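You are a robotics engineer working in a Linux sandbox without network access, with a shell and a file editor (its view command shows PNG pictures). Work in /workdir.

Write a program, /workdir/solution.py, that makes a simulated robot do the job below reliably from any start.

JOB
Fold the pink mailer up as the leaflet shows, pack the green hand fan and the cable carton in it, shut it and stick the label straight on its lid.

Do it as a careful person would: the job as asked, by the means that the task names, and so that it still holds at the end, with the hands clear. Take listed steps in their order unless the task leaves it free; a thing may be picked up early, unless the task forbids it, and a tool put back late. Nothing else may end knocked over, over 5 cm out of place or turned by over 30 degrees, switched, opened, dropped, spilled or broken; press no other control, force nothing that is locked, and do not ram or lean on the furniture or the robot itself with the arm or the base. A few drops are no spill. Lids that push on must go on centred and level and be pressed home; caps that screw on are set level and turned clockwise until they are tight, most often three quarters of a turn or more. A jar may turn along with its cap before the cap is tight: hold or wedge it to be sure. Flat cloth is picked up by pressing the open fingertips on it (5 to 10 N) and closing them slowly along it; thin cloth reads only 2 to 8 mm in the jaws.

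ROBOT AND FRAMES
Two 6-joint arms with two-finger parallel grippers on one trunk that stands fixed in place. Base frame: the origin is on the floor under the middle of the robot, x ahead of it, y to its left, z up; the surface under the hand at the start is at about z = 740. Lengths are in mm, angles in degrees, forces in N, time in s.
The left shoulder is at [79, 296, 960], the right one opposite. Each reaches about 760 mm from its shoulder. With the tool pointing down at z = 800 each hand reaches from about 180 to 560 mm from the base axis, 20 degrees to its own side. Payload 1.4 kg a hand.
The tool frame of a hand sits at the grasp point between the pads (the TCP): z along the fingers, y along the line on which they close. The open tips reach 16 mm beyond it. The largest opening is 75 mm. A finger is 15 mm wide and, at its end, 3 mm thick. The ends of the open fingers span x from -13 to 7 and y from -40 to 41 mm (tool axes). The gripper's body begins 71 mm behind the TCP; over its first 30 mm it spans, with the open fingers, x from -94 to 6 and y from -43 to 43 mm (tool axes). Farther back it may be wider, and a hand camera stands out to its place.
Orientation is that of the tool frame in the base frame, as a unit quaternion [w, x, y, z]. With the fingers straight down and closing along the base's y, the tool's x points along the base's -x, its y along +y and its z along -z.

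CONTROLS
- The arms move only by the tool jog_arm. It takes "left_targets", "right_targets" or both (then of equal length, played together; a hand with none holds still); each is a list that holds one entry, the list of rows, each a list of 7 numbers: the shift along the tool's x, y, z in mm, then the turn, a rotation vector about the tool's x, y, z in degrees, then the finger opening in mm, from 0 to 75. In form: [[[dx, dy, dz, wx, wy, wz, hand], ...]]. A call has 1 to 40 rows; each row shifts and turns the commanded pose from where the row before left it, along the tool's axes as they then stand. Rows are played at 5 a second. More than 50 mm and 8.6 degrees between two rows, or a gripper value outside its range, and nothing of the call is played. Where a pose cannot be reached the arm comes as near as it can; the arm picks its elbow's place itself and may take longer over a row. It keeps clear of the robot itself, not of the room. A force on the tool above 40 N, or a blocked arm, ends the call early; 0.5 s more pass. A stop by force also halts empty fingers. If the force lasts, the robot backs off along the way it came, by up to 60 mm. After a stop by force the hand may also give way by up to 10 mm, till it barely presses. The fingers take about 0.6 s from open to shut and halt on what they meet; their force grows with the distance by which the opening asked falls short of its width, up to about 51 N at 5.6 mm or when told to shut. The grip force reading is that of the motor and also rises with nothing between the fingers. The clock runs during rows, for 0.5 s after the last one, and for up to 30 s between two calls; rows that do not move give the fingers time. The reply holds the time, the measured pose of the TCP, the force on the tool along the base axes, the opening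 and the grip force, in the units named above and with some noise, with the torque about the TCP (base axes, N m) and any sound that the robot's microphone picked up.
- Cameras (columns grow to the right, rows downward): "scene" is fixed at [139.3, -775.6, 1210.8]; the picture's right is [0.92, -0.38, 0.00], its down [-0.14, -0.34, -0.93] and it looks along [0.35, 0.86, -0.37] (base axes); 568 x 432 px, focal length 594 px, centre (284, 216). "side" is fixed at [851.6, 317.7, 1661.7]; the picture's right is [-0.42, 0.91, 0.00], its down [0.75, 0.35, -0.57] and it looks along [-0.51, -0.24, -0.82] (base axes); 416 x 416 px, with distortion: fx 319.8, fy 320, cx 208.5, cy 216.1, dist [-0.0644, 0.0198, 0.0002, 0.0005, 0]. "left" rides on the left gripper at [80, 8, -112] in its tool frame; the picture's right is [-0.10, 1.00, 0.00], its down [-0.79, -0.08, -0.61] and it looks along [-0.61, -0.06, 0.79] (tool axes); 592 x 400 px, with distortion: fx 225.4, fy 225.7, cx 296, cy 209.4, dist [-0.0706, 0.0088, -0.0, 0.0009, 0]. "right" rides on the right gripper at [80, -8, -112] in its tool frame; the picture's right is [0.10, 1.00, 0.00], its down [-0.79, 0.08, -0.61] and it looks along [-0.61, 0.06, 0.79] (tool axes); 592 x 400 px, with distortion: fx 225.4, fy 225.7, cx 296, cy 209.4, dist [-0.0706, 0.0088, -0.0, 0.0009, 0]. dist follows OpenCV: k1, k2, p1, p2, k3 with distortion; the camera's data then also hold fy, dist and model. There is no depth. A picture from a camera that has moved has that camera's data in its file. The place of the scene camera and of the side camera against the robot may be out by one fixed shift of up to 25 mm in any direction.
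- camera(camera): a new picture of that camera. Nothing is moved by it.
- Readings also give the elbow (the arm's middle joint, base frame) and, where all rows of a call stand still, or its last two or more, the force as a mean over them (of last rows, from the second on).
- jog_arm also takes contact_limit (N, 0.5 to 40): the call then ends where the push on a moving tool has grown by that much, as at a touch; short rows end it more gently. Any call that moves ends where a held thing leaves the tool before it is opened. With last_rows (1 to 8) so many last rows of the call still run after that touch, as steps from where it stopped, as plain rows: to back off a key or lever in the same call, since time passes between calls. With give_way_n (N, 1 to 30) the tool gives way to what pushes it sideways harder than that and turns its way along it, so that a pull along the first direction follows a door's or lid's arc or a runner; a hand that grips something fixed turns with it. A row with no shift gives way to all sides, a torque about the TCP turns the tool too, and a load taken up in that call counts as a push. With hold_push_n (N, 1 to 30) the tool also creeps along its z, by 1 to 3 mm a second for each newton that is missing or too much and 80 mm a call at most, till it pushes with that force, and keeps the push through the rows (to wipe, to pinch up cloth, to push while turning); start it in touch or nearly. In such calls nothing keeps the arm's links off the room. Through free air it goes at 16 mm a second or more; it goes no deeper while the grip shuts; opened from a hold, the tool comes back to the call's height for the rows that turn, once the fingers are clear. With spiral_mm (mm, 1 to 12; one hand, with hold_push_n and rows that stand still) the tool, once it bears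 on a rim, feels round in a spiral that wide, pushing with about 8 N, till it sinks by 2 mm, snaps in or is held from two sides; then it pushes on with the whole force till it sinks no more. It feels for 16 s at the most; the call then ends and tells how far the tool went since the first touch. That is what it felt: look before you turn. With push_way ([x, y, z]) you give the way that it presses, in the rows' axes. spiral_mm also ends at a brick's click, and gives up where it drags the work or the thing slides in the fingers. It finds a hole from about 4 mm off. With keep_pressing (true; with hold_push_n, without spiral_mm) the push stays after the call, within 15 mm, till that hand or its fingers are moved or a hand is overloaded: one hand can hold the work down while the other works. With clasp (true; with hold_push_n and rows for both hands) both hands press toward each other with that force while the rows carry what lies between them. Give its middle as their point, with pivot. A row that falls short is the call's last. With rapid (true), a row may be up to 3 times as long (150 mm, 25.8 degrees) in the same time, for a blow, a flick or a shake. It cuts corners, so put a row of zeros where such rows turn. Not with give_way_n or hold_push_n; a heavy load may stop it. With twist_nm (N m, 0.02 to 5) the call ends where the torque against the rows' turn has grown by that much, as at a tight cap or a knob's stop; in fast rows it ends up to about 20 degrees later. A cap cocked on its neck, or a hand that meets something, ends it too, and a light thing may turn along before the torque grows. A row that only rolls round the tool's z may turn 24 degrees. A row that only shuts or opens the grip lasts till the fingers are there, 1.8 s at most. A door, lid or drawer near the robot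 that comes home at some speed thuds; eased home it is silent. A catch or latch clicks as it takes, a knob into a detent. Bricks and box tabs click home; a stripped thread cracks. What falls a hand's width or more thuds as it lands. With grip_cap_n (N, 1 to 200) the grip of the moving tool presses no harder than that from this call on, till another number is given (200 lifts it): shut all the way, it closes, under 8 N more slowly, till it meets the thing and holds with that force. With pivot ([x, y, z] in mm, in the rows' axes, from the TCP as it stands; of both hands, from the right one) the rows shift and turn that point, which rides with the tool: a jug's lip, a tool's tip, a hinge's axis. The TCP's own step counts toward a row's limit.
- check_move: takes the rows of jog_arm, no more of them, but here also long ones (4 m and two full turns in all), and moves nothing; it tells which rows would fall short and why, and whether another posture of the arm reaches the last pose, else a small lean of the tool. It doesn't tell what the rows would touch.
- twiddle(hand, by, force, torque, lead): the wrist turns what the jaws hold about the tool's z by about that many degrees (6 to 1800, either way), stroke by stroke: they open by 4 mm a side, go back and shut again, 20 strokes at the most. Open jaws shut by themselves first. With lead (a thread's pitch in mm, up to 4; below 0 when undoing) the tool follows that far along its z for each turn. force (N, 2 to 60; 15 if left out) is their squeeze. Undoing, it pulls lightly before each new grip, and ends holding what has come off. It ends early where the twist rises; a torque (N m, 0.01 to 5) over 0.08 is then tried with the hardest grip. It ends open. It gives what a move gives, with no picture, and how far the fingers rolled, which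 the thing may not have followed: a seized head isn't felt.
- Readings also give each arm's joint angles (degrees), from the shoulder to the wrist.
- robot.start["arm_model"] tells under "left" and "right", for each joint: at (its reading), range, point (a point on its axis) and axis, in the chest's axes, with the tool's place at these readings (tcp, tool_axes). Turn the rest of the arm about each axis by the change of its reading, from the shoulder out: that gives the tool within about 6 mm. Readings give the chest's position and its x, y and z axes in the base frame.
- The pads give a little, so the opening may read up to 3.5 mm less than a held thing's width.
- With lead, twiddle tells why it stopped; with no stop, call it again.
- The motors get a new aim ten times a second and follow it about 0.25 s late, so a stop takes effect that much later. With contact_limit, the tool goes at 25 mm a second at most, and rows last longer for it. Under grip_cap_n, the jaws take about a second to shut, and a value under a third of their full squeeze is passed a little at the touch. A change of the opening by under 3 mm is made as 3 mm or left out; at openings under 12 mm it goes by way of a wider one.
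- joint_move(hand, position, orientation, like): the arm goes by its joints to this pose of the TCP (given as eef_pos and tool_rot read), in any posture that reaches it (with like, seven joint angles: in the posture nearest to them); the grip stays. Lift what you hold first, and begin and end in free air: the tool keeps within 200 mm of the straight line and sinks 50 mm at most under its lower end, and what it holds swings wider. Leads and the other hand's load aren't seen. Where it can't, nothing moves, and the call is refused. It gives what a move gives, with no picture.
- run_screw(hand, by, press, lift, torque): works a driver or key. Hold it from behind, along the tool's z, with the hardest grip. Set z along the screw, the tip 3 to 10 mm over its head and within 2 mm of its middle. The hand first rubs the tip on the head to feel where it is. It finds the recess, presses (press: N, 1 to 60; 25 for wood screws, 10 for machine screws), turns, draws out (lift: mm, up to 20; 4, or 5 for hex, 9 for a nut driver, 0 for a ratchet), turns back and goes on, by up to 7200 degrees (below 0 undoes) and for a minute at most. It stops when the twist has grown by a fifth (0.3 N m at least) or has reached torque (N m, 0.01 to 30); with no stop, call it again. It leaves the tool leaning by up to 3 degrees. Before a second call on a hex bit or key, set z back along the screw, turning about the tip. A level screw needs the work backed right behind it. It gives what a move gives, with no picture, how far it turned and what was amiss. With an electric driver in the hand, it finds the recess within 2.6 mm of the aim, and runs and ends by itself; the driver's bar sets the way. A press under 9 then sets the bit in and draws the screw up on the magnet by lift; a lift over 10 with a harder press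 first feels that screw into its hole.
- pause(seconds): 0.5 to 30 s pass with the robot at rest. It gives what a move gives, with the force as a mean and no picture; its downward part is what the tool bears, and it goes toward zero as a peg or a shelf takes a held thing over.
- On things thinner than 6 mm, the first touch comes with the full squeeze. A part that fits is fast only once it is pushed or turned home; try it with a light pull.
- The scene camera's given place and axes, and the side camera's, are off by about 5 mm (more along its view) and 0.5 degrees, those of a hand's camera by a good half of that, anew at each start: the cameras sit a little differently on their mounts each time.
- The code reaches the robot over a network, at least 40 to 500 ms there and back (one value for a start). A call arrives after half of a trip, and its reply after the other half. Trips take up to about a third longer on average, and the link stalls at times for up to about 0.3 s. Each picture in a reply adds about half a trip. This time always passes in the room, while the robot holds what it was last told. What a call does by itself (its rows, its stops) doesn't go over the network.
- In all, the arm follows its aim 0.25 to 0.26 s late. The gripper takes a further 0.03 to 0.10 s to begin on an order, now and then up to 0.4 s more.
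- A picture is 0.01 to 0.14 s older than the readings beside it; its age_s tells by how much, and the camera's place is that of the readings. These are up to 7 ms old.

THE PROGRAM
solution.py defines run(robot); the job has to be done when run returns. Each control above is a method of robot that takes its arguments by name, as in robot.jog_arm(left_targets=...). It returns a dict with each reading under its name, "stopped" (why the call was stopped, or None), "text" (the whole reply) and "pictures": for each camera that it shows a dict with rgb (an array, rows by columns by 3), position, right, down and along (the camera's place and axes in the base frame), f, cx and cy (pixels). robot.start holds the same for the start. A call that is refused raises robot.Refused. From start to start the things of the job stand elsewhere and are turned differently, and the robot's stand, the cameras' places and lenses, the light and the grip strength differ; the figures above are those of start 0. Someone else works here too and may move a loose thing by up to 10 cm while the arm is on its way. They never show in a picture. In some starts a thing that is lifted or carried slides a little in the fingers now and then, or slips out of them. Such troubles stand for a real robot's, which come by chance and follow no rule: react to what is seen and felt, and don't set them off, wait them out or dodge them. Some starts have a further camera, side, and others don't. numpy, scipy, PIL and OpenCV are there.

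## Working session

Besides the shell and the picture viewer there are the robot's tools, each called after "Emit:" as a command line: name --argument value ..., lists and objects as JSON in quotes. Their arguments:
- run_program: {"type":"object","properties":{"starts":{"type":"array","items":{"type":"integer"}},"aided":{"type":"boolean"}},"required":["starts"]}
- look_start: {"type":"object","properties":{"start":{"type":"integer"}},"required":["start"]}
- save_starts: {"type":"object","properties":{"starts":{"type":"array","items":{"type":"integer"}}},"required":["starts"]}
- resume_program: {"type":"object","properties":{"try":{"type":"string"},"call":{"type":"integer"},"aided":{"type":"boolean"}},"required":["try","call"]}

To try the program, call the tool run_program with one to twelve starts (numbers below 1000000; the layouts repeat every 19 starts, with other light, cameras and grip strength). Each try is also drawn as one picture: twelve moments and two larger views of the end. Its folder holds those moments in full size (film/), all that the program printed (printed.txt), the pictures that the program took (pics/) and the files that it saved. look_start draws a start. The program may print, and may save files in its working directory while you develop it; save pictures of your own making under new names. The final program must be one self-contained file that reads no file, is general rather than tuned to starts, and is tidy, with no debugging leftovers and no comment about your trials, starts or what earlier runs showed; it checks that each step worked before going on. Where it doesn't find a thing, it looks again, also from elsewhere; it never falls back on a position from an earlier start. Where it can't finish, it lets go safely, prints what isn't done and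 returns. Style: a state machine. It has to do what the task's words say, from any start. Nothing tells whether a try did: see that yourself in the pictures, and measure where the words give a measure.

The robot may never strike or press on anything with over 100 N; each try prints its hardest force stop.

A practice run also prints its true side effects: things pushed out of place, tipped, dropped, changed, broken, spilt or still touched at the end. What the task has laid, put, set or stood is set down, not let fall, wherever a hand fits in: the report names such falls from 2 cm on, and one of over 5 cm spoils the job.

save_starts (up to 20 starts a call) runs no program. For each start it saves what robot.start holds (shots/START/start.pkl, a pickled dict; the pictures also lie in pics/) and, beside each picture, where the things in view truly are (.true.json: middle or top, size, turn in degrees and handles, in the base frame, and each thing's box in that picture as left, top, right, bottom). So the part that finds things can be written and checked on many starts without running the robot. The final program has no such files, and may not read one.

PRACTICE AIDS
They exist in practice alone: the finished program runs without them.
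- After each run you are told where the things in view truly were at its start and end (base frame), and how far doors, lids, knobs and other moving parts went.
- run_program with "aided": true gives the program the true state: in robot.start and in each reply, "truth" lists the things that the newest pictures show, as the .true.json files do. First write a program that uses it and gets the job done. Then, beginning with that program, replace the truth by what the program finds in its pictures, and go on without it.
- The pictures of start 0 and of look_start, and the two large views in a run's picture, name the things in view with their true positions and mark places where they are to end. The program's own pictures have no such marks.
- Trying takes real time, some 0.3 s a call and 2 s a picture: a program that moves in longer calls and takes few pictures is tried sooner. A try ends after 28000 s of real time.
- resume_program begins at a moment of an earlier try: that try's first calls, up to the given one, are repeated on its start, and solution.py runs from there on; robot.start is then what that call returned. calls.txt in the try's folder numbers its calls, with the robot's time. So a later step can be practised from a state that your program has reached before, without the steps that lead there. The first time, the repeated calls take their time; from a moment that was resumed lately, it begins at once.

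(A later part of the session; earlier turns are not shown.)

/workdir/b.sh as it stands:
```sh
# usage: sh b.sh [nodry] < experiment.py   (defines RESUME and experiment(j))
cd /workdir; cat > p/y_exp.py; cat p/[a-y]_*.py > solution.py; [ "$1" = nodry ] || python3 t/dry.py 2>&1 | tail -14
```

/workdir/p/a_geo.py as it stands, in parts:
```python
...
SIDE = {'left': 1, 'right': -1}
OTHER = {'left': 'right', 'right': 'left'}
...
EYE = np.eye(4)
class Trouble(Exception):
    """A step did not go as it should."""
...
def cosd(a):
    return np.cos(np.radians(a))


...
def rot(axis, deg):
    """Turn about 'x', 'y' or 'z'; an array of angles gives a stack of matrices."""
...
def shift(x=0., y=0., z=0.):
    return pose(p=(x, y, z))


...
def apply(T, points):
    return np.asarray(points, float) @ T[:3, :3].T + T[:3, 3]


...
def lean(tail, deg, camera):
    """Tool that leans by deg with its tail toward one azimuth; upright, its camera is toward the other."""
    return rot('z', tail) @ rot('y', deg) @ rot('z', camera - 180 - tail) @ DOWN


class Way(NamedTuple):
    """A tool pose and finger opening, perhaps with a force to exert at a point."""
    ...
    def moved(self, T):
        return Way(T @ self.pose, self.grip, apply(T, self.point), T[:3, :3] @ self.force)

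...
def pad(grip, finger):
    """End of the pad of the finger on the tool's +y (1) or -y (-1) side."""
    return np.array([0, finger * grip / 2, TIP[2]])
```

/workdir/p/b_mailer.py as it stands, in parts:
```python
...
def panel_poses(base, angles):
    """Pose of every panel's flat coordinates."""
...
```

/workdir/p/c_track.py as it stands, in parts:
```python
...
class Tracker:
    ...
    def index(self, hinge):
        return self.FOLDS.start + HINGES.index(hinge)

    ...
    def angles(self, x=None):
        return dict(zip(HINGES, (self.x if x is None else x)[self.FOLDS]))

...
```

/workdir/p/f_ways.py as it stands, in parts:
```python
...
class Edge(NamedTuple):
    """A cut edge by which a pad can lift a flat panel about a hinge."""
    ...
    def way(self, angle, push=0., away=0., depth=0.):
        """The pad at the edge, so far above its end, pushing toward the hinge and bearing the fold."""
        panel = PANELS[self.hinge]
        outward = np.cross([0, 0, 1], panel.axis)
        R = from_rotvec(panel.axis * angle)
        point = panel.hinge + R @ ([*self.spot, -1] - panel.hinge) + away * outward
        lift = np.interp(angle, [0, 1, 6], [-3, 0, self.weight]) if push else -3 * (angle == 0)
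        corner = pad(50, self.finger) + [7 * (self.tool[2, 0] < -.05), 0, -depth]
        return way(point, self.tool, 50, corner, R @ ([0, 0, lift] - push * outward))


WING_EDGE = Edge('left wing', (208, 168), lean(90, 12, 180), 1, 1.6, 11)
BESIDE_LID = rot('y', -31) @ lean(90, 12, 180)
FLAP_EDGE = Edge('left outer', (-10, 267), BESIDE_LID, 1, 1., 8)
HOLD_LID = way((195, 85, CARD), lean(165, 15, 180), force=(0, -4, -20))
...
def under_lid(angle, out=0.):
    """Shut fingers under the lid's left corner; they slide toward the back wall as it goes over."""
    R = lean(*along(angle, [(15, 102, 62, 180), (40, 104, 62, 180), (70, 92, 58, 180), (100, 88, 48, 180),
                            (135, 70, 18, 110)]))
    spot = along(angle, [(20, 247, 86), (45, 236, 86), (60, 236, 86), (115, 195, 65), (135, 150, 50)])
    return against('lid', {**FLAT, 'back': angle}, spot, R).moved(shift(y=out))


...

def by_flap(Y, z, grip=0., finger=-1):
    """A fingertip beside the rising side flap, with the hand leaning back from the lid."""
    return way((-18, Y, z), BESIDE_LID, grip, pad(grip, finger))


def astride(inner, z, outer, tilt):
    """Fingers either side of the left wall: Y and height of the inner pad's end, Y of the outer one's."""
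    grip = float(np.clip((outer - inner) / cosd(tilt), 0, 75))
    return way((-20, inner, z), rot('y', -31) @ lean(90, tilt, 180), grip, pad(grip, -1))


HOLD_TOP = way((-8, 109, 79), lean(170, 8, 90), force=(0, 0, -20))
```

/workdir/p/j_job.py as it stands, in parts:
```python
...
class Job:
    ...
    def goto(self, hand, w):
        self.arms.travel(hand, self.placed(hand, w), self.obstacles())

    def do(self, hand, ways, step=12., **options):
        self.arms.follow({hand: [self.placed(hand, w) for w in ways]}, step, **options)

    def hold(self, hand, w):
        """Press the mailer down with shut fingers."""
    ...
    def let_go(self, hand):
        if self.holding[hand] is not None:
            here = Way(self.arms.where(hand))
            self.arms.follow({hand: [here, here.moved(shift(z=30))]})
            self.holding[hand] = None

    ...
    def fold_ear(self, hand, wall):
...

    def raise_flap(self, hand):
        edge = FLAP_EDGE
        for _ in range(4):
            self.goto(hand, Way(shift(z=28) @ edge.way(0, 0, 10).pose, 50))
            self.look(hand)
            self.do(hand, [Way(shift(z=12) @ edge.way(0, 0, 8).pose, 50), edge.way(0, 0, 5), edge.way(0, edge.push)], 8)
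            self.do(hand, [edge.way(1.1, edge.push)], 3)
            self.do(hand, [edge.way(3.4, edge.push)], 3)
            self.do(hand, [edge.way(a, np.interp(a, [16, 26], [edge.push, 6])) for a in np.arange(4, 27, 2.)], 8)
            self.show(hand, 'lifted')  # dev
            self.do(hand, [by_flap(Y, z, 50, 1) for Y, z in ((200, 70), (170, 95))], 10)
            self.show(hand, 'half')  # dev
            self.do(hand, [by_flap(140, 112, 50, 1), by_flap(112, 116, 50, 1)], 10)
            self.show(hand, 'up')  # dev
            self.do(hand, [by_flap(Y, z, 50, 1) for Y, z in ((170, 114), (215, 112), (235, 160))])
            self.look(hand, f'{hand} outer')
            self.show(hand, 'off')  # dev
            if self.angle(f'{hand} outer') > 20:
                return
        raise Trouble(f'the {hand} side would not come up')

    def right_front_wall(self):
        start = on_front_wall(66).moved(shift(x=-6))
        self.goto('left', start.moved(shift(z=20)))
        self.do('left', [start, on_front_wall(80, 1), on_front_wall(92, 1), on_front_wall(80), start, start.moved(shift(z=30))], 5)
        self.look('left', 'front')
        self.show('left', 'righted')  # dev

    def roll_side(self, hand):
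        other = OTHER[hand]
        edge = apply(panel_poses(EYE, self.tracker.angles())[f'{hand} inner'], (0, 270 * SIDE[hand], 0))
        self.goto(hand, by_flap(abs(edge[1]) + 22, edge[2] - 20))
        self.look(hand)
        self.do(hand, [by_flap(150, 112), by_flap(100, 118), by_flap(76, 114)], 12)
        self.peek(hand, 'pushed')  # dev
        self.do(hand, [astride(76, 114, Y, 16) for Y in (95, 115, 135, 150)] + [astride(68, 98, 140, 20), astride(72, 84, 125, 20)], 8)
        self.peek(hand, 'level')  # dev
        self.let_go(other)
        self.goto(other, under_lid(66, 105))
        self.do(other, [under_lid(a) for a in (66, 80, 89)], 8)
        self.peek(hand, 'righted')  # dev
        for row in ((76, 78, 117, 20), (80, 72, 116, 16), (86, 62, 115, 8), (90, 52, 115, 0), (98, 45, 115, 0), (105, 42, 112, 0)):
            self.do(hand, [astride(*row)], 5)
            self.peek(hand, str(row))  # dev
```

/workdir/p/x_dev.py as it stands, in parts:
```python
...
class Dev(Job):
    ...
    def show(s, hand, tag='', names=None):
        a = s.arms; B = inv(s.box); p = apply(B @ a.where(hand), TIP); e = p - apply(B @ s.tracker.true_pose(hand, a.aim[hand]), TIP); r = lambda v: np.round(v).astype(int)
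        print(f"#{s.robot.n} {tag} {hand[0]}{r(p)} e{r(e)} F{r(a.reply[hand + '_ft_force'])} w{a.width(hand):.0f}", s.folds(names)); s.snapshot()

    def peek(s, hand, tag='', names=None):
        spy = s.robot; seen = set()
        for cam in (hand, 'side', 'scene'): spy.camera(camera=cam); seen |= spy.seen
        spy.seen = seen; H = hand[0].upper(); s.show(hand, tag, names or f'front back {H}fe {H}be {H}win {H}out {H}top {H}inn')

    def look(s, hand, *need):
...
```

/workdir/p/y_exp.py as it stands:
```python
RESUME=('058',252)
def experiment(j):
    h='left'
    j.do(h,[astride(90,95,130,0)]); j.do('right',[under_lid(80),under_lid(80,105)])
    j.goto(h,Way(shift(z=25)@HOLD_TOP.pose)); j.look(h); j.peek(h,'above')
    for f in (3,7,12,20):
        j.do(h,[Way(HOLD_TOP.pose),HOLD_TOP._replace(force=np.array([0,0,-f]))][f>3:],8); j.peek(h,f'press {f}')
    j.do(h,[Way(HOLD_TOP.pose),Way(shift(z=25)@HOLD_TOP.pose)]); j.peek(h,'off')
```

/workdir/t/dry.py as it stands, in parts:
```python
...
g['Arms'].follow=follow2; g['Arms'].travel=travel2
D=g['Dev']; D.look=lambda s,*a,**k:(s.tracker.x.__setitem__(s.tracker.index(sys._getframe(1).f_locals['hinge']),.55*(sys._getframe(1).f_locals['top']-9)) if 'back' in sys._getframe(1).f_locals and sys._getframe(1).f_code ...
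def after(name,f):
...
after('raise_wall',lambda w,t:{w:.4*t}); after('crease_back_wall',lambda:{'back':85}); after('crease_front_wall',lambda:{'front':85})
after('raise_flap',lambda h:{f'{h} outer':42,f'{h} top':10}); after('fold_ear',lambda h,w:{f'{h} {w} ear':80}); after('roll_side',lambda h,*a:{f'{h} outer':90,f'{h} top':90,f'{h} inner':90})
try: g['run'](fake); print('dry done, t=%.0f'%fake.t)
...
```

```bash
cd /workdir
python3 - <<'E'
s=open('p/f_ways.py').read()
s=s.replace("FLAP_EDGE = Edge('left outer', (-10, 267), BESIDE_LID, 1, 1., 8)","FLAP_EDGE = Edge('left outer', (0, 267), lean(90, 12, 180), 1, 1., 8)").replace("BESIDE_LID = rot('y', -31) @ lean(90, 12, 180)\n","")
s=s.replace('''        corner = pad(50, self.finger) + [7 * (self.tool[2, 0] < -.05), 0, -depth]
        return way(point, self.tool, 50, corner, R''','''        corner = pad(50, self.finger) + [7 * (self.tool[2, 0] < -.05), 0, -depth]
        return way(point, self.tool, 50, corner, R''')
a=s.index("def by_flap"); b=s.index("def astride")
s=s[:a]+s[b:]
s=s.replace('''def astride(inner, z, outer, tilt):
    """Fingers either side of the left wall: Y and height of the inner pad's end, Y of the outer one's."""
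    grip = float(np.clip((outer - inner) / cosd(tilt), 0, 75))
''','''def astride(inner, z, outer, tilt):
    """Fingers at the left side, leaning back from the lid: Y and height of the inner pad's end, Y of the outer one's."""
    grip = float(np.clip((outer - inner) / cosd(tilt), 0, 75))
''')
s+='''

FLAP_UP = [astride(Y, z, 0, tilt) for Y, z, tilt in ((284, 5, 28), (258, 5, 28), (232, 30, 28), (200, 66, 22), (170, 95, 16),
                                                     (140, 112, 14), (100, 118, 14), (76, 114, 16))]
FLAP_OVER = [astride(76, 114, Y, 16) for Y in (95, 115, 135, 150)] + [astride(68, 98, 140, 20), astride(72, 84, 125, 20)]
FLAP_IN = [astride(*row) for row in ((76, 78, 118, 20), (80, 72, 117, 16), (86, 62, 117, 8), (90, 52, 118, 0),
                                     (98, 47, 118, 0), (106, 47, 116, 0))]
'''
open('p/f_ways.py','w').write(s)
s=open('p/j_job.py').read()
a=s.index("    def raise_flap"); b=s.index("    def right_front_wall")
s=s[:a]+'''    def flap_height(self, hand):
        return apply(panel_poses(EYE, self.tracker.angles())[f'{hand} inner'], (0, 267 * SIDE[hand], 0))[2]

    def bend_flap(self, hand):
        edge = FLAP_EDGE
        for _ in range(4):
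            self.goto(hand, Way(shift(z=28) @ edge.way(0, 0, 10).pose, 50))
            self.look(hand)
            self.do(hand, [Way(shift(z=12) @ edge.way(0, 0, 8).pose, 50), edge.way(0, 0, 5), edge.way(0, edge.push)], 8)
            self.do(hand, [edge.way(1.1, edge.push)], 3)
            self.do(hand, [edge.way(3.4, edge.push)], 3)
            self.do(hand, [edge.way(a, edge.push) for a in np.arange(4, 21, 2.)], 8)
            self.show(hand, 'lifted')  # dev
            back = [edge.way(12, 4), Way(edge.way(6, 0, 10).pose, 50)]
            self.do(hand, back + [back[-1].moved(shift(z=35))], 8)
            self.look(hand, f'{hand} outer')
            self.show(hand, f'off {self.flap_height(hand):.0f}')  # dev
            if self.flap_height(hand) > 8:
                return
        raise Trouble(f'the {hand} side would not come up')

'''+s[b:]
s=s[:s.index("    def roll_side")]+'''    def roll_side(self, hand, first):
        other = OTHER[hand]
        self.goto(hand, FLAP_UP[0].moved(shift(z=25)))
        self.do(hand, FLAP_UP[:4], 10)
        self.peek(hand, 'under')  # dev
        self.do(hand, FLAP_UP[4:], 12)
        self.peek(hand, 'pushed')  # dev
        self.do(hand, FLAP_OVER, 8)
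        self.peek(hand, 'level')  # dev
        if first:
            self.let_go(other)
            self.goto(other, under_lid(66, 105))
            self.do(other, [under_lid(a) for a in (66, 80, 89)], 8)
        self.do(hand, FLAP_IN, 5, grip_cap_n=20)
        self.peek(hand, 'in')  # dev
        wide = [astride(88, z, 132, 0) for z in (58, 58, 30)]
        self.do(hand, wide + [astride(110, 30, 0, 0)] * 8, 8)
        self.peek(hand, 'deep')  # dev
        self.do(hand, [astride(95, 30, 125, 0)] * 3 + [astride(95, 98, 125, 0)], grip_cap_n=200)
        if first:
            self.do(other, [under_lid(80), under_lid(80, 105)])
        self.goto(hand, Way(shift(z=25) @ HOLD_TOP.pose))
        self.look(hand)
        self.hold(hand, HOLD_TOP)
        self.peek(hand, 'top')  # dev
'''
open('p/j_job.py','w').write(s)
s=open('t/dry.py').read()
s=s.replace("after('raise_flap',lambda h:{f'{h} outer':42,f'{h} top':10})","after('bend_flap',lambda h:{f'{h} outer':3,f'{h} top':10})").replace("s.tracker.index(a[1]),42)","s.tracker.index(a[1]),42 if 'wing' in a[1] else 6)")
open('t/dry.py','w').write(s)
E
sh b.sh <<'E'
RESUME=('059',279)
def experiment(j):
    j.hold('left',HOLD_TOP)
    j.fold_ear('right','front'); j.fold_ear('right','back')
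    j.bend_flap('right'); j.roll_side('right',False)
E
```

```text
dry done, t=81
'hold' hand 2 yawm yawm
'fold_ear' lim 4 r [  8.  28. 171. -55.  60.  74.]; plate 6 cam r
```

```bash
cd /workdir; ls; wc -l p/*.py; cat b.sh
```

```text
b.sh
p
pics
runs
shots
solution.py
src
start0
t
tmp
  215 p/a_geo.py
   71 p/b_mailer.py
  232 p/c_track.py
  125 p/d_plan.py
   85 p/e_arms.py
  122 p/f_ways.py
  257 p/j_job.py
   95 p/x_dev.py
    5 p/y_exp.py
 1207 total
# usage: sh b.sh [nodry] < experiment.py   (defines RESUME and experiment(j))
cd /workdir; cat > p/y_exp.py; cat p/[a-y]_*.py > solution.py; [ "$1" = nodry ] || python3 t/dry.py 2>&1 | tail -14
```

```bash
cd /workdir; cat p/a_geo.py p/b_mailer.py
```

```text
"""Fold a roll-end mailer, pack a fan and a carton in it, shut it and label it.

Lengths are in mm, angles in degrees, forces in N. Poses are 4 x 4 matrices. The mailer's frame
lies under the middle of its base, with X toward the lid, Y to the left and Z up.
"""
from typing import NamedTuple

import cv2
import numpy as np
from scipy.ndimage import map_coordinates
from scipy.sparse.csgraph import dijkstra
from scipy.spatial.transform import Rotation

HANDS = ('left', 'right')
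SIDE = {'left': 1, 'right': -1}
OTHER = {'left': 'right', 'right': 'left'}
TABLE = 740.
EYE = np.eye(4)


class Trouble(Exception):
    """A step did not go as it should."""


# ---------------------------------------------------------------- geometry

def sind(a):
    return np.sin(np.radians(a))


def cosd(a):
    return np.cos(np.radians(a))


def norm(v):
    return np.linalg.norm(v, axis=-1)


def unit(v):
    v = np.asarray(v, float)
    return v / (norm(v)[..., None] + 1e-12)


def wrap(a, period=360):
    return (a + period / 2) % period - period / 2


def rot(axis, deg):
    """Turn about 'x', 'y' or 'z'; an array of angles gives a stack of matrices."""
    k = 'xyz'.index(axis)
    i, j = (k + 1) % 3, (k + 2) % 3
    R = np.zeros(np.shape(deg) + (3, 3))
    R[..., k, k] = 1
    R[..., i, i] = R[..., j, j] = cosd(deg)
    R[..., j, i] = sind(deg)
    R[..., i, j] = -R[..., j, i]
    return R


def from_rotvec(v):
    return cv2.Rodrigues(np.radians(np.asarray(v, float)))[0]


def to_rotvec(R):
    return np.degrees(Rotation.from_matrix(R).as_rotvec())


def pose(R=np.eye(3), p=(0, 0, 0)):
    T = np.eye(4)
    T[:3, :3], T[:3, 3] = R, p
    return T


def shift(x=0., y=0., z=0.):
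    return pose(p=(x, y, z))


def on_table(x, y, yaw, z=0.):
    return pose(rot('z', yaw), (x, y, TABLE + z))


def yaw_of(T):
    return np.degrees(np.arctan2(T[1, 0], T[0, 0]))


def inv(T):
    return pose(T[:3, :3].T, -T[:3, :3].T @ T[:3, 3])


def apply(T, points):
    return np.asarray(points, float) @ T[:3, :3].T + T[:3, 3]


def blend(A, B, t):
    R = A[:3, :3] @ from_rotvec(t * to_rotvec(A[:3, :3].T @ B[:3, :3]))
    return pose(R, A[:3, 3] + t * (B[:3, 3] - A[:3, 3]))


def inside(outline, points):
    """Which 2D points lie in the polygon."""
    a, b = outline[None], np.roll(outline, -1, 0)[None]
    x, y = points[:, :1], points[:, 1:2]
    slope = (b[..., 0] - a[..., 0]) / (b[..., 1] - a[..., 1] + 1e-9)
    crossed = ((a[..., 1] > y) != (b[..., 1] > y)) & (x < a[..., 0] + (y - a[..., 1]) * slope)
    return crossed.sum(1) % 2 == 1


# ---------------------------------------------------------------- the arms' kinematics

JOINT_RANGE = np.array([[-148, 173], [-88, 118], [22, 175], [-88, 88], [2, 178], [-118, 118]], float)
JOINT_STIFFNESS = np.array([80, 80, 80, 10, 10, 10.])  # N m per radian
LINKS = np.array([[0, 0, 0], [20.1, 0, 0], [0, 0, 264], [-60, 0, 244.9], [0, 0, 74.4], [0, 0, 0]])
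WRIST_TO_TCP = np.array([44.1, 0, 165.8])
TIP = np.array([0, 0, 16.])
DOWN = np.diag([-1., 1, -1])


def shoulder(hand):
    return np.array([60, 300 * SIDE[hand], 960.])


def chain(hand, q):
    """Origin, axis and orientation of each of the six joints; q may be a stack of postures."""
    s = -SIDE[hand]
    R, p, joints = np.eye(3), shoulder(hand), []
    for j, (axis, sign, zero) in enumerate(zip('zyyyxz', (s, 1, 1, 1, s, s), (0, 0, 0, 0, 90, 0))):
        p = p + R @ LINKS[j]
        R = R @ rot(axis, sign * (q[..., j] - zero))
        joints.append((p, sign * R[..., 'xyz'.index(axis)], R))
    return joints


def fk(hand, q):
    p, _, R = chain(hand, q)[-1]
    return pose(R, p + R @ WRIST_TO_TCP)


def ik(hand, T):
    """Joint angles for a tool pose; one that is too far away gives an elbow angle out of range."""
    s = -SIDE[hand]
    wrist = T[:3, 3] - T[:3, :3] @ WRIST_TO_TCP - shoulder(hand)
    azimuth = np.degrees(np.arctan2(wrist[1], wrist[0]))
    M = rot('z', -azimuth) @ T[:3, :3]
    pitch = np.arctan2(M[0, 2], M[2, 2]) % (2 * np.pi)
    yaw = np.degrees(np.arcsin(np.clip(-M[1, 2], -1, 1)))
    roll = np.degrees(np.arctan2(M[1, 0], M[1, 1]))
    r = np.hypot(*wrist[:2]) - LINKS[1, 0] - LINKS[4, 2] * np.sin(pitch)
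    z = wrist[2] - LINKS[4, 2] * np.cos(pitch)
    upper, fore = norm(LINKS[2]), norm(LINKS[3])
    c = (r * r + z * z - upper ** 2 - fore ** 2) / (2 * upper * fore)
    bend = np.arccos(np.clip(c, -1, 1))
    q1 = np.degrees(np.arctan2(r, z) - np.arctan2(fore * np.sin(bend), upper + fore * np.cos(bend)))
    q2 = np.degrees(bend + np.arctan2(-LINKS[3, 0], LINKS[3, 2])) - 500 * max(c - 1, 0)
    return np.array([s * azimuth, q1, q2, np.degrees(pitch) - q1 - q2, 90 + s * yaw, s * roll])


def joint_margin(q):
    return np.minimum(q - JOINT_RANGE[:, 0], JOINT_RANGE[:, 1] - q).min(-1)


def read_pose(reply, hand):
    R = Rotation.from_quat(np.roll(reply[hand + '_tool_rot'], -1)).as_matrix()
    return pose(R, reply[hand + '_eef_pos'])


def gravity_torque(hand, q):
    """Torque of the arm's own weight about each joint, in N m."""
    joints = chain(hand, q)
    masses = np.array([0, 1.2, 1., .45, .35, .9])
    offsets = [[0, 0, 0], [0, 0, 130], [-50, 0, 120], [0, 0, 55], [0, 0, 5], [5, 0, 70]]
    centres = np.array([p + R @ o for (p, _, R), o in zip(joints, offsets)])
    torque = np.zeros(6)
    for j in range(1, 5):
        origin, axis, _ = joints[j]
        arm = masses[j:] @ (centres[j:] - origin)
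        torque[j] = 9.81e-3 * (arm[0] * axis[1] - arm[1] * axis[0])
    return torque


def lean(tail, deg, camera):
    """Tool that leans by deg with its tail toward one azimuth; upright, its camera is toward the other."""
    return rot('z', tail) @ rot('y', deg) @ rot('z', camera - 180 - tail) @ DOWN


class Way(NamedTuple):
    """A tool pose and finger opening, perhaps with a force to exert at a point."""
    pose: np.ndarray
    grip: float = 0.
    point: np.ndarray = np.zeros(3)
    force: np.ndarray = np.zeros(3)

    def moved(self, T):
        return Way(T @ self.pose, self.grip, apply(T, self.point), T[:3, :3] @ self.force)

    def backed(self, mm):
        return Way(self.pose @ shift(z=-mm), self.grip)

    def gripping(self, grip):
        return self._replace(grip=grip)

    def mirrored(self):
        M = np.diag([1., -1, 1, 1])
        return Way(M @ self.pose @ M, self.grip, self.point * [1, -1, 1], self.force * [1, -1, 1])


def way(point, R, grip=0., at=TIP, force=(0, 0, 0)):
    """The way that puts the tool's own point `at` on the given point."""
    point = np.array(point, float)
    return Way(pose(R, point - R @ np.array(at, float)), grip, point, np.array(force, float))


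def pad(grip, finger):
    """End of the pad of the finger on the tool's +y (1) or -y (-1) side."""
    return np.array([0, finger * grip / 2, TIP[2]])


# ---------------------------------------------------------------- the mailer

CARD = 3.


class Panel(NamedTuple):
    """A flat part of the blank; a positive angle folds it up about its hinge."""
    parent: str
    hinge: np.ndarray
    axis: np.ndarray
    outline: np.ndarray
    folds: tuple


def make_panels():
    panels = {}

    def add(name, parent, hinge, axis, outline, folds):
        panels[name] = Panel(parent, np.array([*hinge, CARD / 2]), np.array([*axis, 0.]),
                             np.array(outline, float), folds)

    def both(half):
        return half + [(x, -y) for x, y in half[::-1]]

    add('base', '', (0, 0), (0, 1), both([(-61.5, 113.3), (61.5, 113.3)]), (0, 1, 2, 3))
    add('front', 'base', (-61.5, 0), (0, 1),
        both([(-126, 4), (-130, 9), (-136.5, 10.7), (-136.5, 110), (-61.5, 110)]), (3, 4, 5))
    add('back', 'base', (61.5, 0), (0, -1), both([(61.5, 110), (136.5, 110)]), (0, 1, 2, 3))
    add('lid', 'back', (136.5, 0), (0, -1), both([(136.5, 102), (256.5, 102)]), (0, 1, 2, 3))
    add('tuck', 'lid', (256.5, 0), (0, -1),
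        both([(256.5, 97.6), (305, 97.6), (314, 95.8), (320, 91.5), (324, 85.5), (325.8, 77)]), (11,))
    ear = [(64.3, 110), (64.3, 164), (67, 167), (118.5, 167), (132, 143), (134.5, 110)]
    wing = [(139, 102), (139.5, 112), (143, 122), (154.6, 139.3), (174.3, 156.7), (191, 168),
            (228.5, 168), (250, 102)]
    outer = [(-63.2, 113.3), (-63.2, 188.3), (63.2, 188.3), (63.2, 113.3)]
    top = [(-59.3, 188.3), (-59.3, 195.3), (59.3, 195.3), (59.3, 188.3)]
    inner = [(-59.2, 195.3), (-56.4, 267), (-44, 267), (-42, 270), (-22, 270), (-20, 267),
             (20, 267), (22, 270), (42, 270), (44, 267), (56.4, 267), (59.2, 195.3)]
    for hand, s in SIDE.items():
        for name, parent, outline, folds in (
                ('front ear', 'front', [(-x, y) for x, y in ear], (5,)),
                ('back ear', 'back', ear, (5,)),
                ('wing', 'lid', wing, (7,)),
                ('outer', 'base', outer, (1, 3)),
                ('top', f'{hand} outer', top, (1, 3)),
                ('inner', f'{hand} top', inner, (11,))):
            add(f'{hand} {name}', parent, (0, s * outline[0][1]), (s, 0),
                [(x, s * y) for x, y in outline], folds)
    return panels


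PANELS = make_panels()
HINGES = list(PANELS)[1:]
FLAT = dict.fromkeys(HINGES, 0.)


def panel_poses(base, angles):
    """Pose of every panel's flat coordinates."""
    poses = {'base': base}
    for name in HINGES:
        panel = PANELS[name]
        R = from_rotvec(panel.axis * angles[name])
        poses[name] = poses[panel.parent] @ pose(R, panel.hinge - R @ panel.hinge)
    return poses


def lineage(name):
    """The hinges between a panel and the base."""
    return [] if name == 'base' else [name] + lineage(PANELS[name].parent)
```

```bash
cd /workdir; cat p/e_arms.py p/f_ways.py
```

```text
# ---------------------------------------------------------------- motion

class Arms:
    """Moves the hands through true poses, by way of the tracker's model of the arms' errors."""

    def __init__(self, robot, tracker):
        self.robot, self.tracker = robot, tracker
        self.reply = robot.start
        self.aim = {h: read_pose(self.reply, h) for h in HANDS}
        self.grip = {h: float(np.clip(self.reply[h + '_width'], 0, 75)) for h in HANDS}
        self.load = dict.fromkeys(HANDS, NO_LOAD)

    def reading(self, hand):
        return read_pose(self.reply, hand)

    def where(self, hand):
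        return self.tracker.true_pose(hand, self.reading(hand))

    def width(self, hand):
        return self.reply[hand + '_width']

    def balls(self, hand):
        return arm_balls(hand, ik(hand, self.where(hand)), self.grip[hand], self.load[hand])

    def aim_for(self, hand, w):
        """The command that gives the way's pose, led beyond it so that the soft joints exert its force."""
        T = self.tracker.command(hand, w.pose)
        if not w.force.any():
            return T
        q = ik(hand, T)
        point = apply(T @ inv(w.pose), w.point)
        torque = np.array([axis @ np.cross(point - origin, w.force) for origin, axis, _ in chain(hand, q)])
        return fk(hand, q + np.degrees(torque / 1000 / JOINT_STIFFNESS))

    def follow(self, ways, step=15., turn=5., **options):
        """Straight moves through the ways of one hand or both, by at most so much a row."""
        aims = {h: [(self.aim[h], 0)] + [(self.aim_for(h, w), w.grip) for w in ways[h]] for h in ways}
        rows = {h: [] for h in ways}
        for legs in zip(*[zip(a, a[1:]) for a in aims.values()]):
            moves = [inv(A) @ B for (A, _), (B, _) in legs]
            n = int(max(max(norm(D[:3, 3]) / step, norm(to_rotvec(D[:3, :3])) / turn) for D in moves)) + 1
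            for hand, ((A, _), (B, grip)) in zip(ways, legs):
                rows[hand] += [(blend(A, B, (i + 1) / n), grip) for i in range(n)]
        self.play(rows, **options)

    def travel(self, hand, w, blocks, step=40.):
        """Go to a way on a path that keeps clear of the blocks and of the other arm."""
        other = self.balls(OTHER[hand])
        widest = max(w.grip, self.grip[hand])

        def gaps(Q):
            return clearances(*arm_balls(hand, Q, widest, self.load[hand]), blocks, other)

        start, goal = ik(hand, self.tracker.true_pose(hand, self.aim[hand])), ik(hand, w.pose)
        if joint_margin(goal) < 0:
            raise Trouble(f'the {hand} arm cannot reach that far')
        path = [ik(hand, self.tracker.command(hand, fk(hand, q))) for q in find_path(hand, start, goal, gaps)]
        rows = []
        for a, b in zip(path, path[1:]):
            fine = [fk(hand, q) for q in np.linspace(a, b, 11)]
            moves = [inv(A) @ B for A, B in zip(fine, fine[1:])]
            n = int(10 * max(max(norm(D[:3, 3]) / step, norm(to_rotvec(D[:3, :3])) * 5 / step) for D in moves)) + 1
            rows += [(fk(hand, q), w.grip) for q in [*np.linspace(a, b, n + 1)[1:], b]]
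        self.play({hand: rows})

    def play(self, rows, **options):
        """Send (aim, opening) rows; raises Trouble if the robot ends them early."""
        for hand in rows:
            if min(joint_margin(ik(hand, T)) for T, _ in rows[hand]) < -2:
                raise Trouble(f'the {hand} arm cannot make that move')
        for i in range(0, max(map(len, rows.values())), 40):
            targets = {}
            for hand in rows:
                steps = []
                for T, grip in rows[hand][i:i + 40]:
                    D = inv(self.aim[hand]) @ T
                    steps.append([*map(float, D[:3, 3]), *map(float, to_rotvec(D[:3, :3])), float(grip)])
                    self.aim[hand], self.grip[hand] = T, grip
                targets[hand + '_targets'] = [steps]
            self.reply = self.robot.jog_arm(**targets, **options)
            if self.reply['stopped'] or 'out of reach' in self.reply['text']:
                self.aim = {h: self.reading(h) for h in HANDS}
                raise Trouble(f"the move was stopped: {self.reply['stopped'] or 'out of reach'}")


# ---------------------------------------------------------------- ways of the left hand in the mailer's frame

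FINGER_CORNERS = np.array([(x, y, z) for z in np.arange(16, -20, -3.)
                           for x in (7, np.interp(z, [-20, 16], [-38, -8]))
                           for y in (0, np.interp(z, [-20, 16], [7.3, 3]))])


def along(x, table):
    """Interpolate the other columns of a table by its first."""
    table = np.array(table, float)
    return [np.interp(x, table[:, 0], column) for column in table.T[1:]]


def against(panel, angles, spot, R, grip=0., finger=-1, force=0.):
    """A finger that touches the outer face of a panel, its tip near a spot of the flat outline."""
    T = panel_poses(EYE, angles)[panel]
    point, inward = apply(T, [*spot, 0]), T[:3, 2]
    fingers = [finger] if grip else [1, -1]
    corners = np.vstack([(FINGER_CORNERS + [0, grip / 2, 0]) * [1, s, 1] for s in fingers])
    flat = apply(inv(T) @ way(point, R, grip, pad(grip, finger)).pose, corners)
    touching = inside(PANELS[panel].outline, flat[:, :2]) | (corners[:, 2] == TIP[2])
    return way(point - inward * flat[touching, 2].max(), R, grip, pad(grip, finger), inward * force)


def pinching(panel, angles, spot, tail, grip=0.):
    """Fingers about a panel, with the tool's tail toward an azimuth in the panel's plane."""
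    z, y = -np.array([cosd(tail), sind(tail), 0]), np.array([0, 0, -1.])
    return Way(panel_poses(EYE, angles)[panel] @ pose(np.c_[np.cross(y, z), y, z], (*spot, CARD / 2)), grip)


class Edge(NamedTuple):
    """A cut edge by which a pad can lift a flat panel about a hinge."""
    hinge: str
    spot: tuple
    tool: np.ndarray
    finger: int
    weight: float
    push: float

    def way(self, angle, push=0., away=0., depth=0.):
        """The pad at the edge, so far above its end, pushing toward the hinge and bearing the fold."""
        panel = PANELS[self.hinge]
        outward = np.cross([0, 0, 1], panel.axis)
        R = from_rotvec(panel.axis * angle)
        point = panel.hinge + R @ ([*self.spot, -1] - panel.hinge) + away * outward
        lift = np.interp(angle, [0, 1, 6], [-3, 0, self.weight]) if push else -3 * (angle == 0)
        corner = pad(50, self.finger) + [7 * (self.tool[2, 0] < -.05), 0, -depth]
        return way(point, self.tool, 50, corner, R @ ([0, 0, lift] - push * outward))


WING_EDGE = Edge('left wing', (208, 168), lean(90, 12, 180), 1, 1.6, 11)
FLAP_EDGE = Edge('left outer', (0, 267), lean(90, 12, 180), 1, 1., 8)
HOLD_LID = way((195, 85, CARD), lean(165, 15, 180), force=(0, -4, -20))
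HOLD_FRONT = way((-85, 40, CARD), lean(180, 4, 90), force=(.5, 0, -14))
HOLD_BASE = way((-15, 30, CARD), lean(150, 12, 110), force=(0, 0, -20))
HOLD_FLAP = way((0, 177, CARD), lean(100, 28, 175), force=(0, 0, -20))


def at_edge(spot, camera, push=0.):
    """Shut fingertips on the table that press sideways against the blank's left edge."""
    R = lean(90, 3, camera)
    corners = np.array([(x, y, TIP[2]) for x in (-8, 7) for y in (-3, 3)])
    return way((*spot, -1), R, 0, corners[(corners @ R[1]).argmin()], (0, -push, 0))


def under_lid(angle, out=0.):
    """Shut fingers under the lid's left corner; they slide toward the back wall as it goes over."""
    R = lean(*along(angle, [(15, 102, 62, 180), (40, 104, 62, 180), (70, 92, 58, 180), (100, 88, 48, 180),
                            (135, 70, 18, 110)]))
    spot = along(angle, [(20, 247, 86), (45, 236, 86), (60, 236, 86), (115, 195, 65), (135, 150, 50)])
    return against('lid', {**FLAT, 'back': angle}, spot, R).moved(shift(y=out))


def on_back_wall(angle, force):
    w = against('back', {**FLAT, 'back': angle}, (126, 45), lean(60, 12, 105))
    return w._replace(force=rot('y', 18) @ [0, 0, -force])


def wing_pinch(front=0., back=0., grip=0.):
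    """The wing swivels in a light grip while the lid swings up, with the front wall flat on the table."""
    tail = np.interp(.7 * front + back, [0, 40, 60, 80], [97, 95, 85, 70])
    tipped = inv(panel_poses(EYE, {**FLAT, 'front': front})['front'])
    return pinching('left wing', {**FLAT, 'back': back, 'left wing': 45}, (205, 153), tail, grip).moved(tipped)


def on_front_wall(angle, force=0.):
    """The outer pad reaches a little past the front wall's top edge."""
    tilt, grip, Y = along(angle, [(30, 10, 50, -50), (100, 18, 30, -50)])
    slope = max(angle, 90 - tilt)
    edge = apply(panel_poses(EYE, {**FLAT, 'front': angle})['front'], (-136.5, Y, 0))
    push = np.clip(angle + 10, 55, 160)
    return way(edge + [11 * cosd(slope), 0, -11 * sind(slope)], lean(180, tilt, 90), grip, pad(grip, -1),
               (force * sind(push), 0, force * cosd(push)))


EAR_LEANS = {'front': [(0, 122, 43, 238), (60, 120, 42, 230), (120, 115, 44, 228), (165, 100, 46, 212)],
             'back': [(0, 60, 28, 186), (30, 85, 41, 195), (60, 115, 48, 210), (90, 145, 48, 212),
                      (120, 178, 44, 210), (165, 185, 44, 205)]}


def on_ear(wall, wall_angle, angle):
    """Shut fingertips low on the ear, where they hardly bear on its wall."""
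    ear = f'left {wall} ear'
    return against(ear, {**FLAT, wall: wall_angle, ear: angle}, (79 if wall == 'back' else -79, 157),
                   lean(*along(angle, EAR_LEANS[wall])))


def astride(inner, z, outer, tilt):
    """Fingers at the left side, leaning back from the lid: Y and height of the inner pad's end, Y of the outer one's."""
    grip = float(np.clip((outer - inner) / cosd(tilt), 0, 75))
    return way((-20, inner, z), rot('y', -31) @ lean(90, tilt, 180), grip, pad(grip, -1))


HOLD_TOP = way((-8, 109, 79), lean(170, 8, 90), force=(0, 0, -20))


FLAP_UP = [astride(Y, z, 0, tilt) for Y, z, tilt in ((284, 5, 28), (258, 5, 28), (232, 30, 28), (200, 66, 22), (170, 95, 16),
                                                     (140, 112, 14), (100, 118, 14), (76, 114, 16))]
FLAP_OVER = [astride(76, 114, Y, 16) for Y in (95, 115, 135, 150)] + [astride(68, 98, 140, 20), astride(72, 84, 125, 20)]
FLAP_IN = [astride(*row) for row in ((76, 78, 118, 20), (80, 72, 117, 16), (86, 62, 117, 8), (90, 52, 118, 0),
                                     (98, 47, 118, 0), (106, 47, 116, 0))]
```

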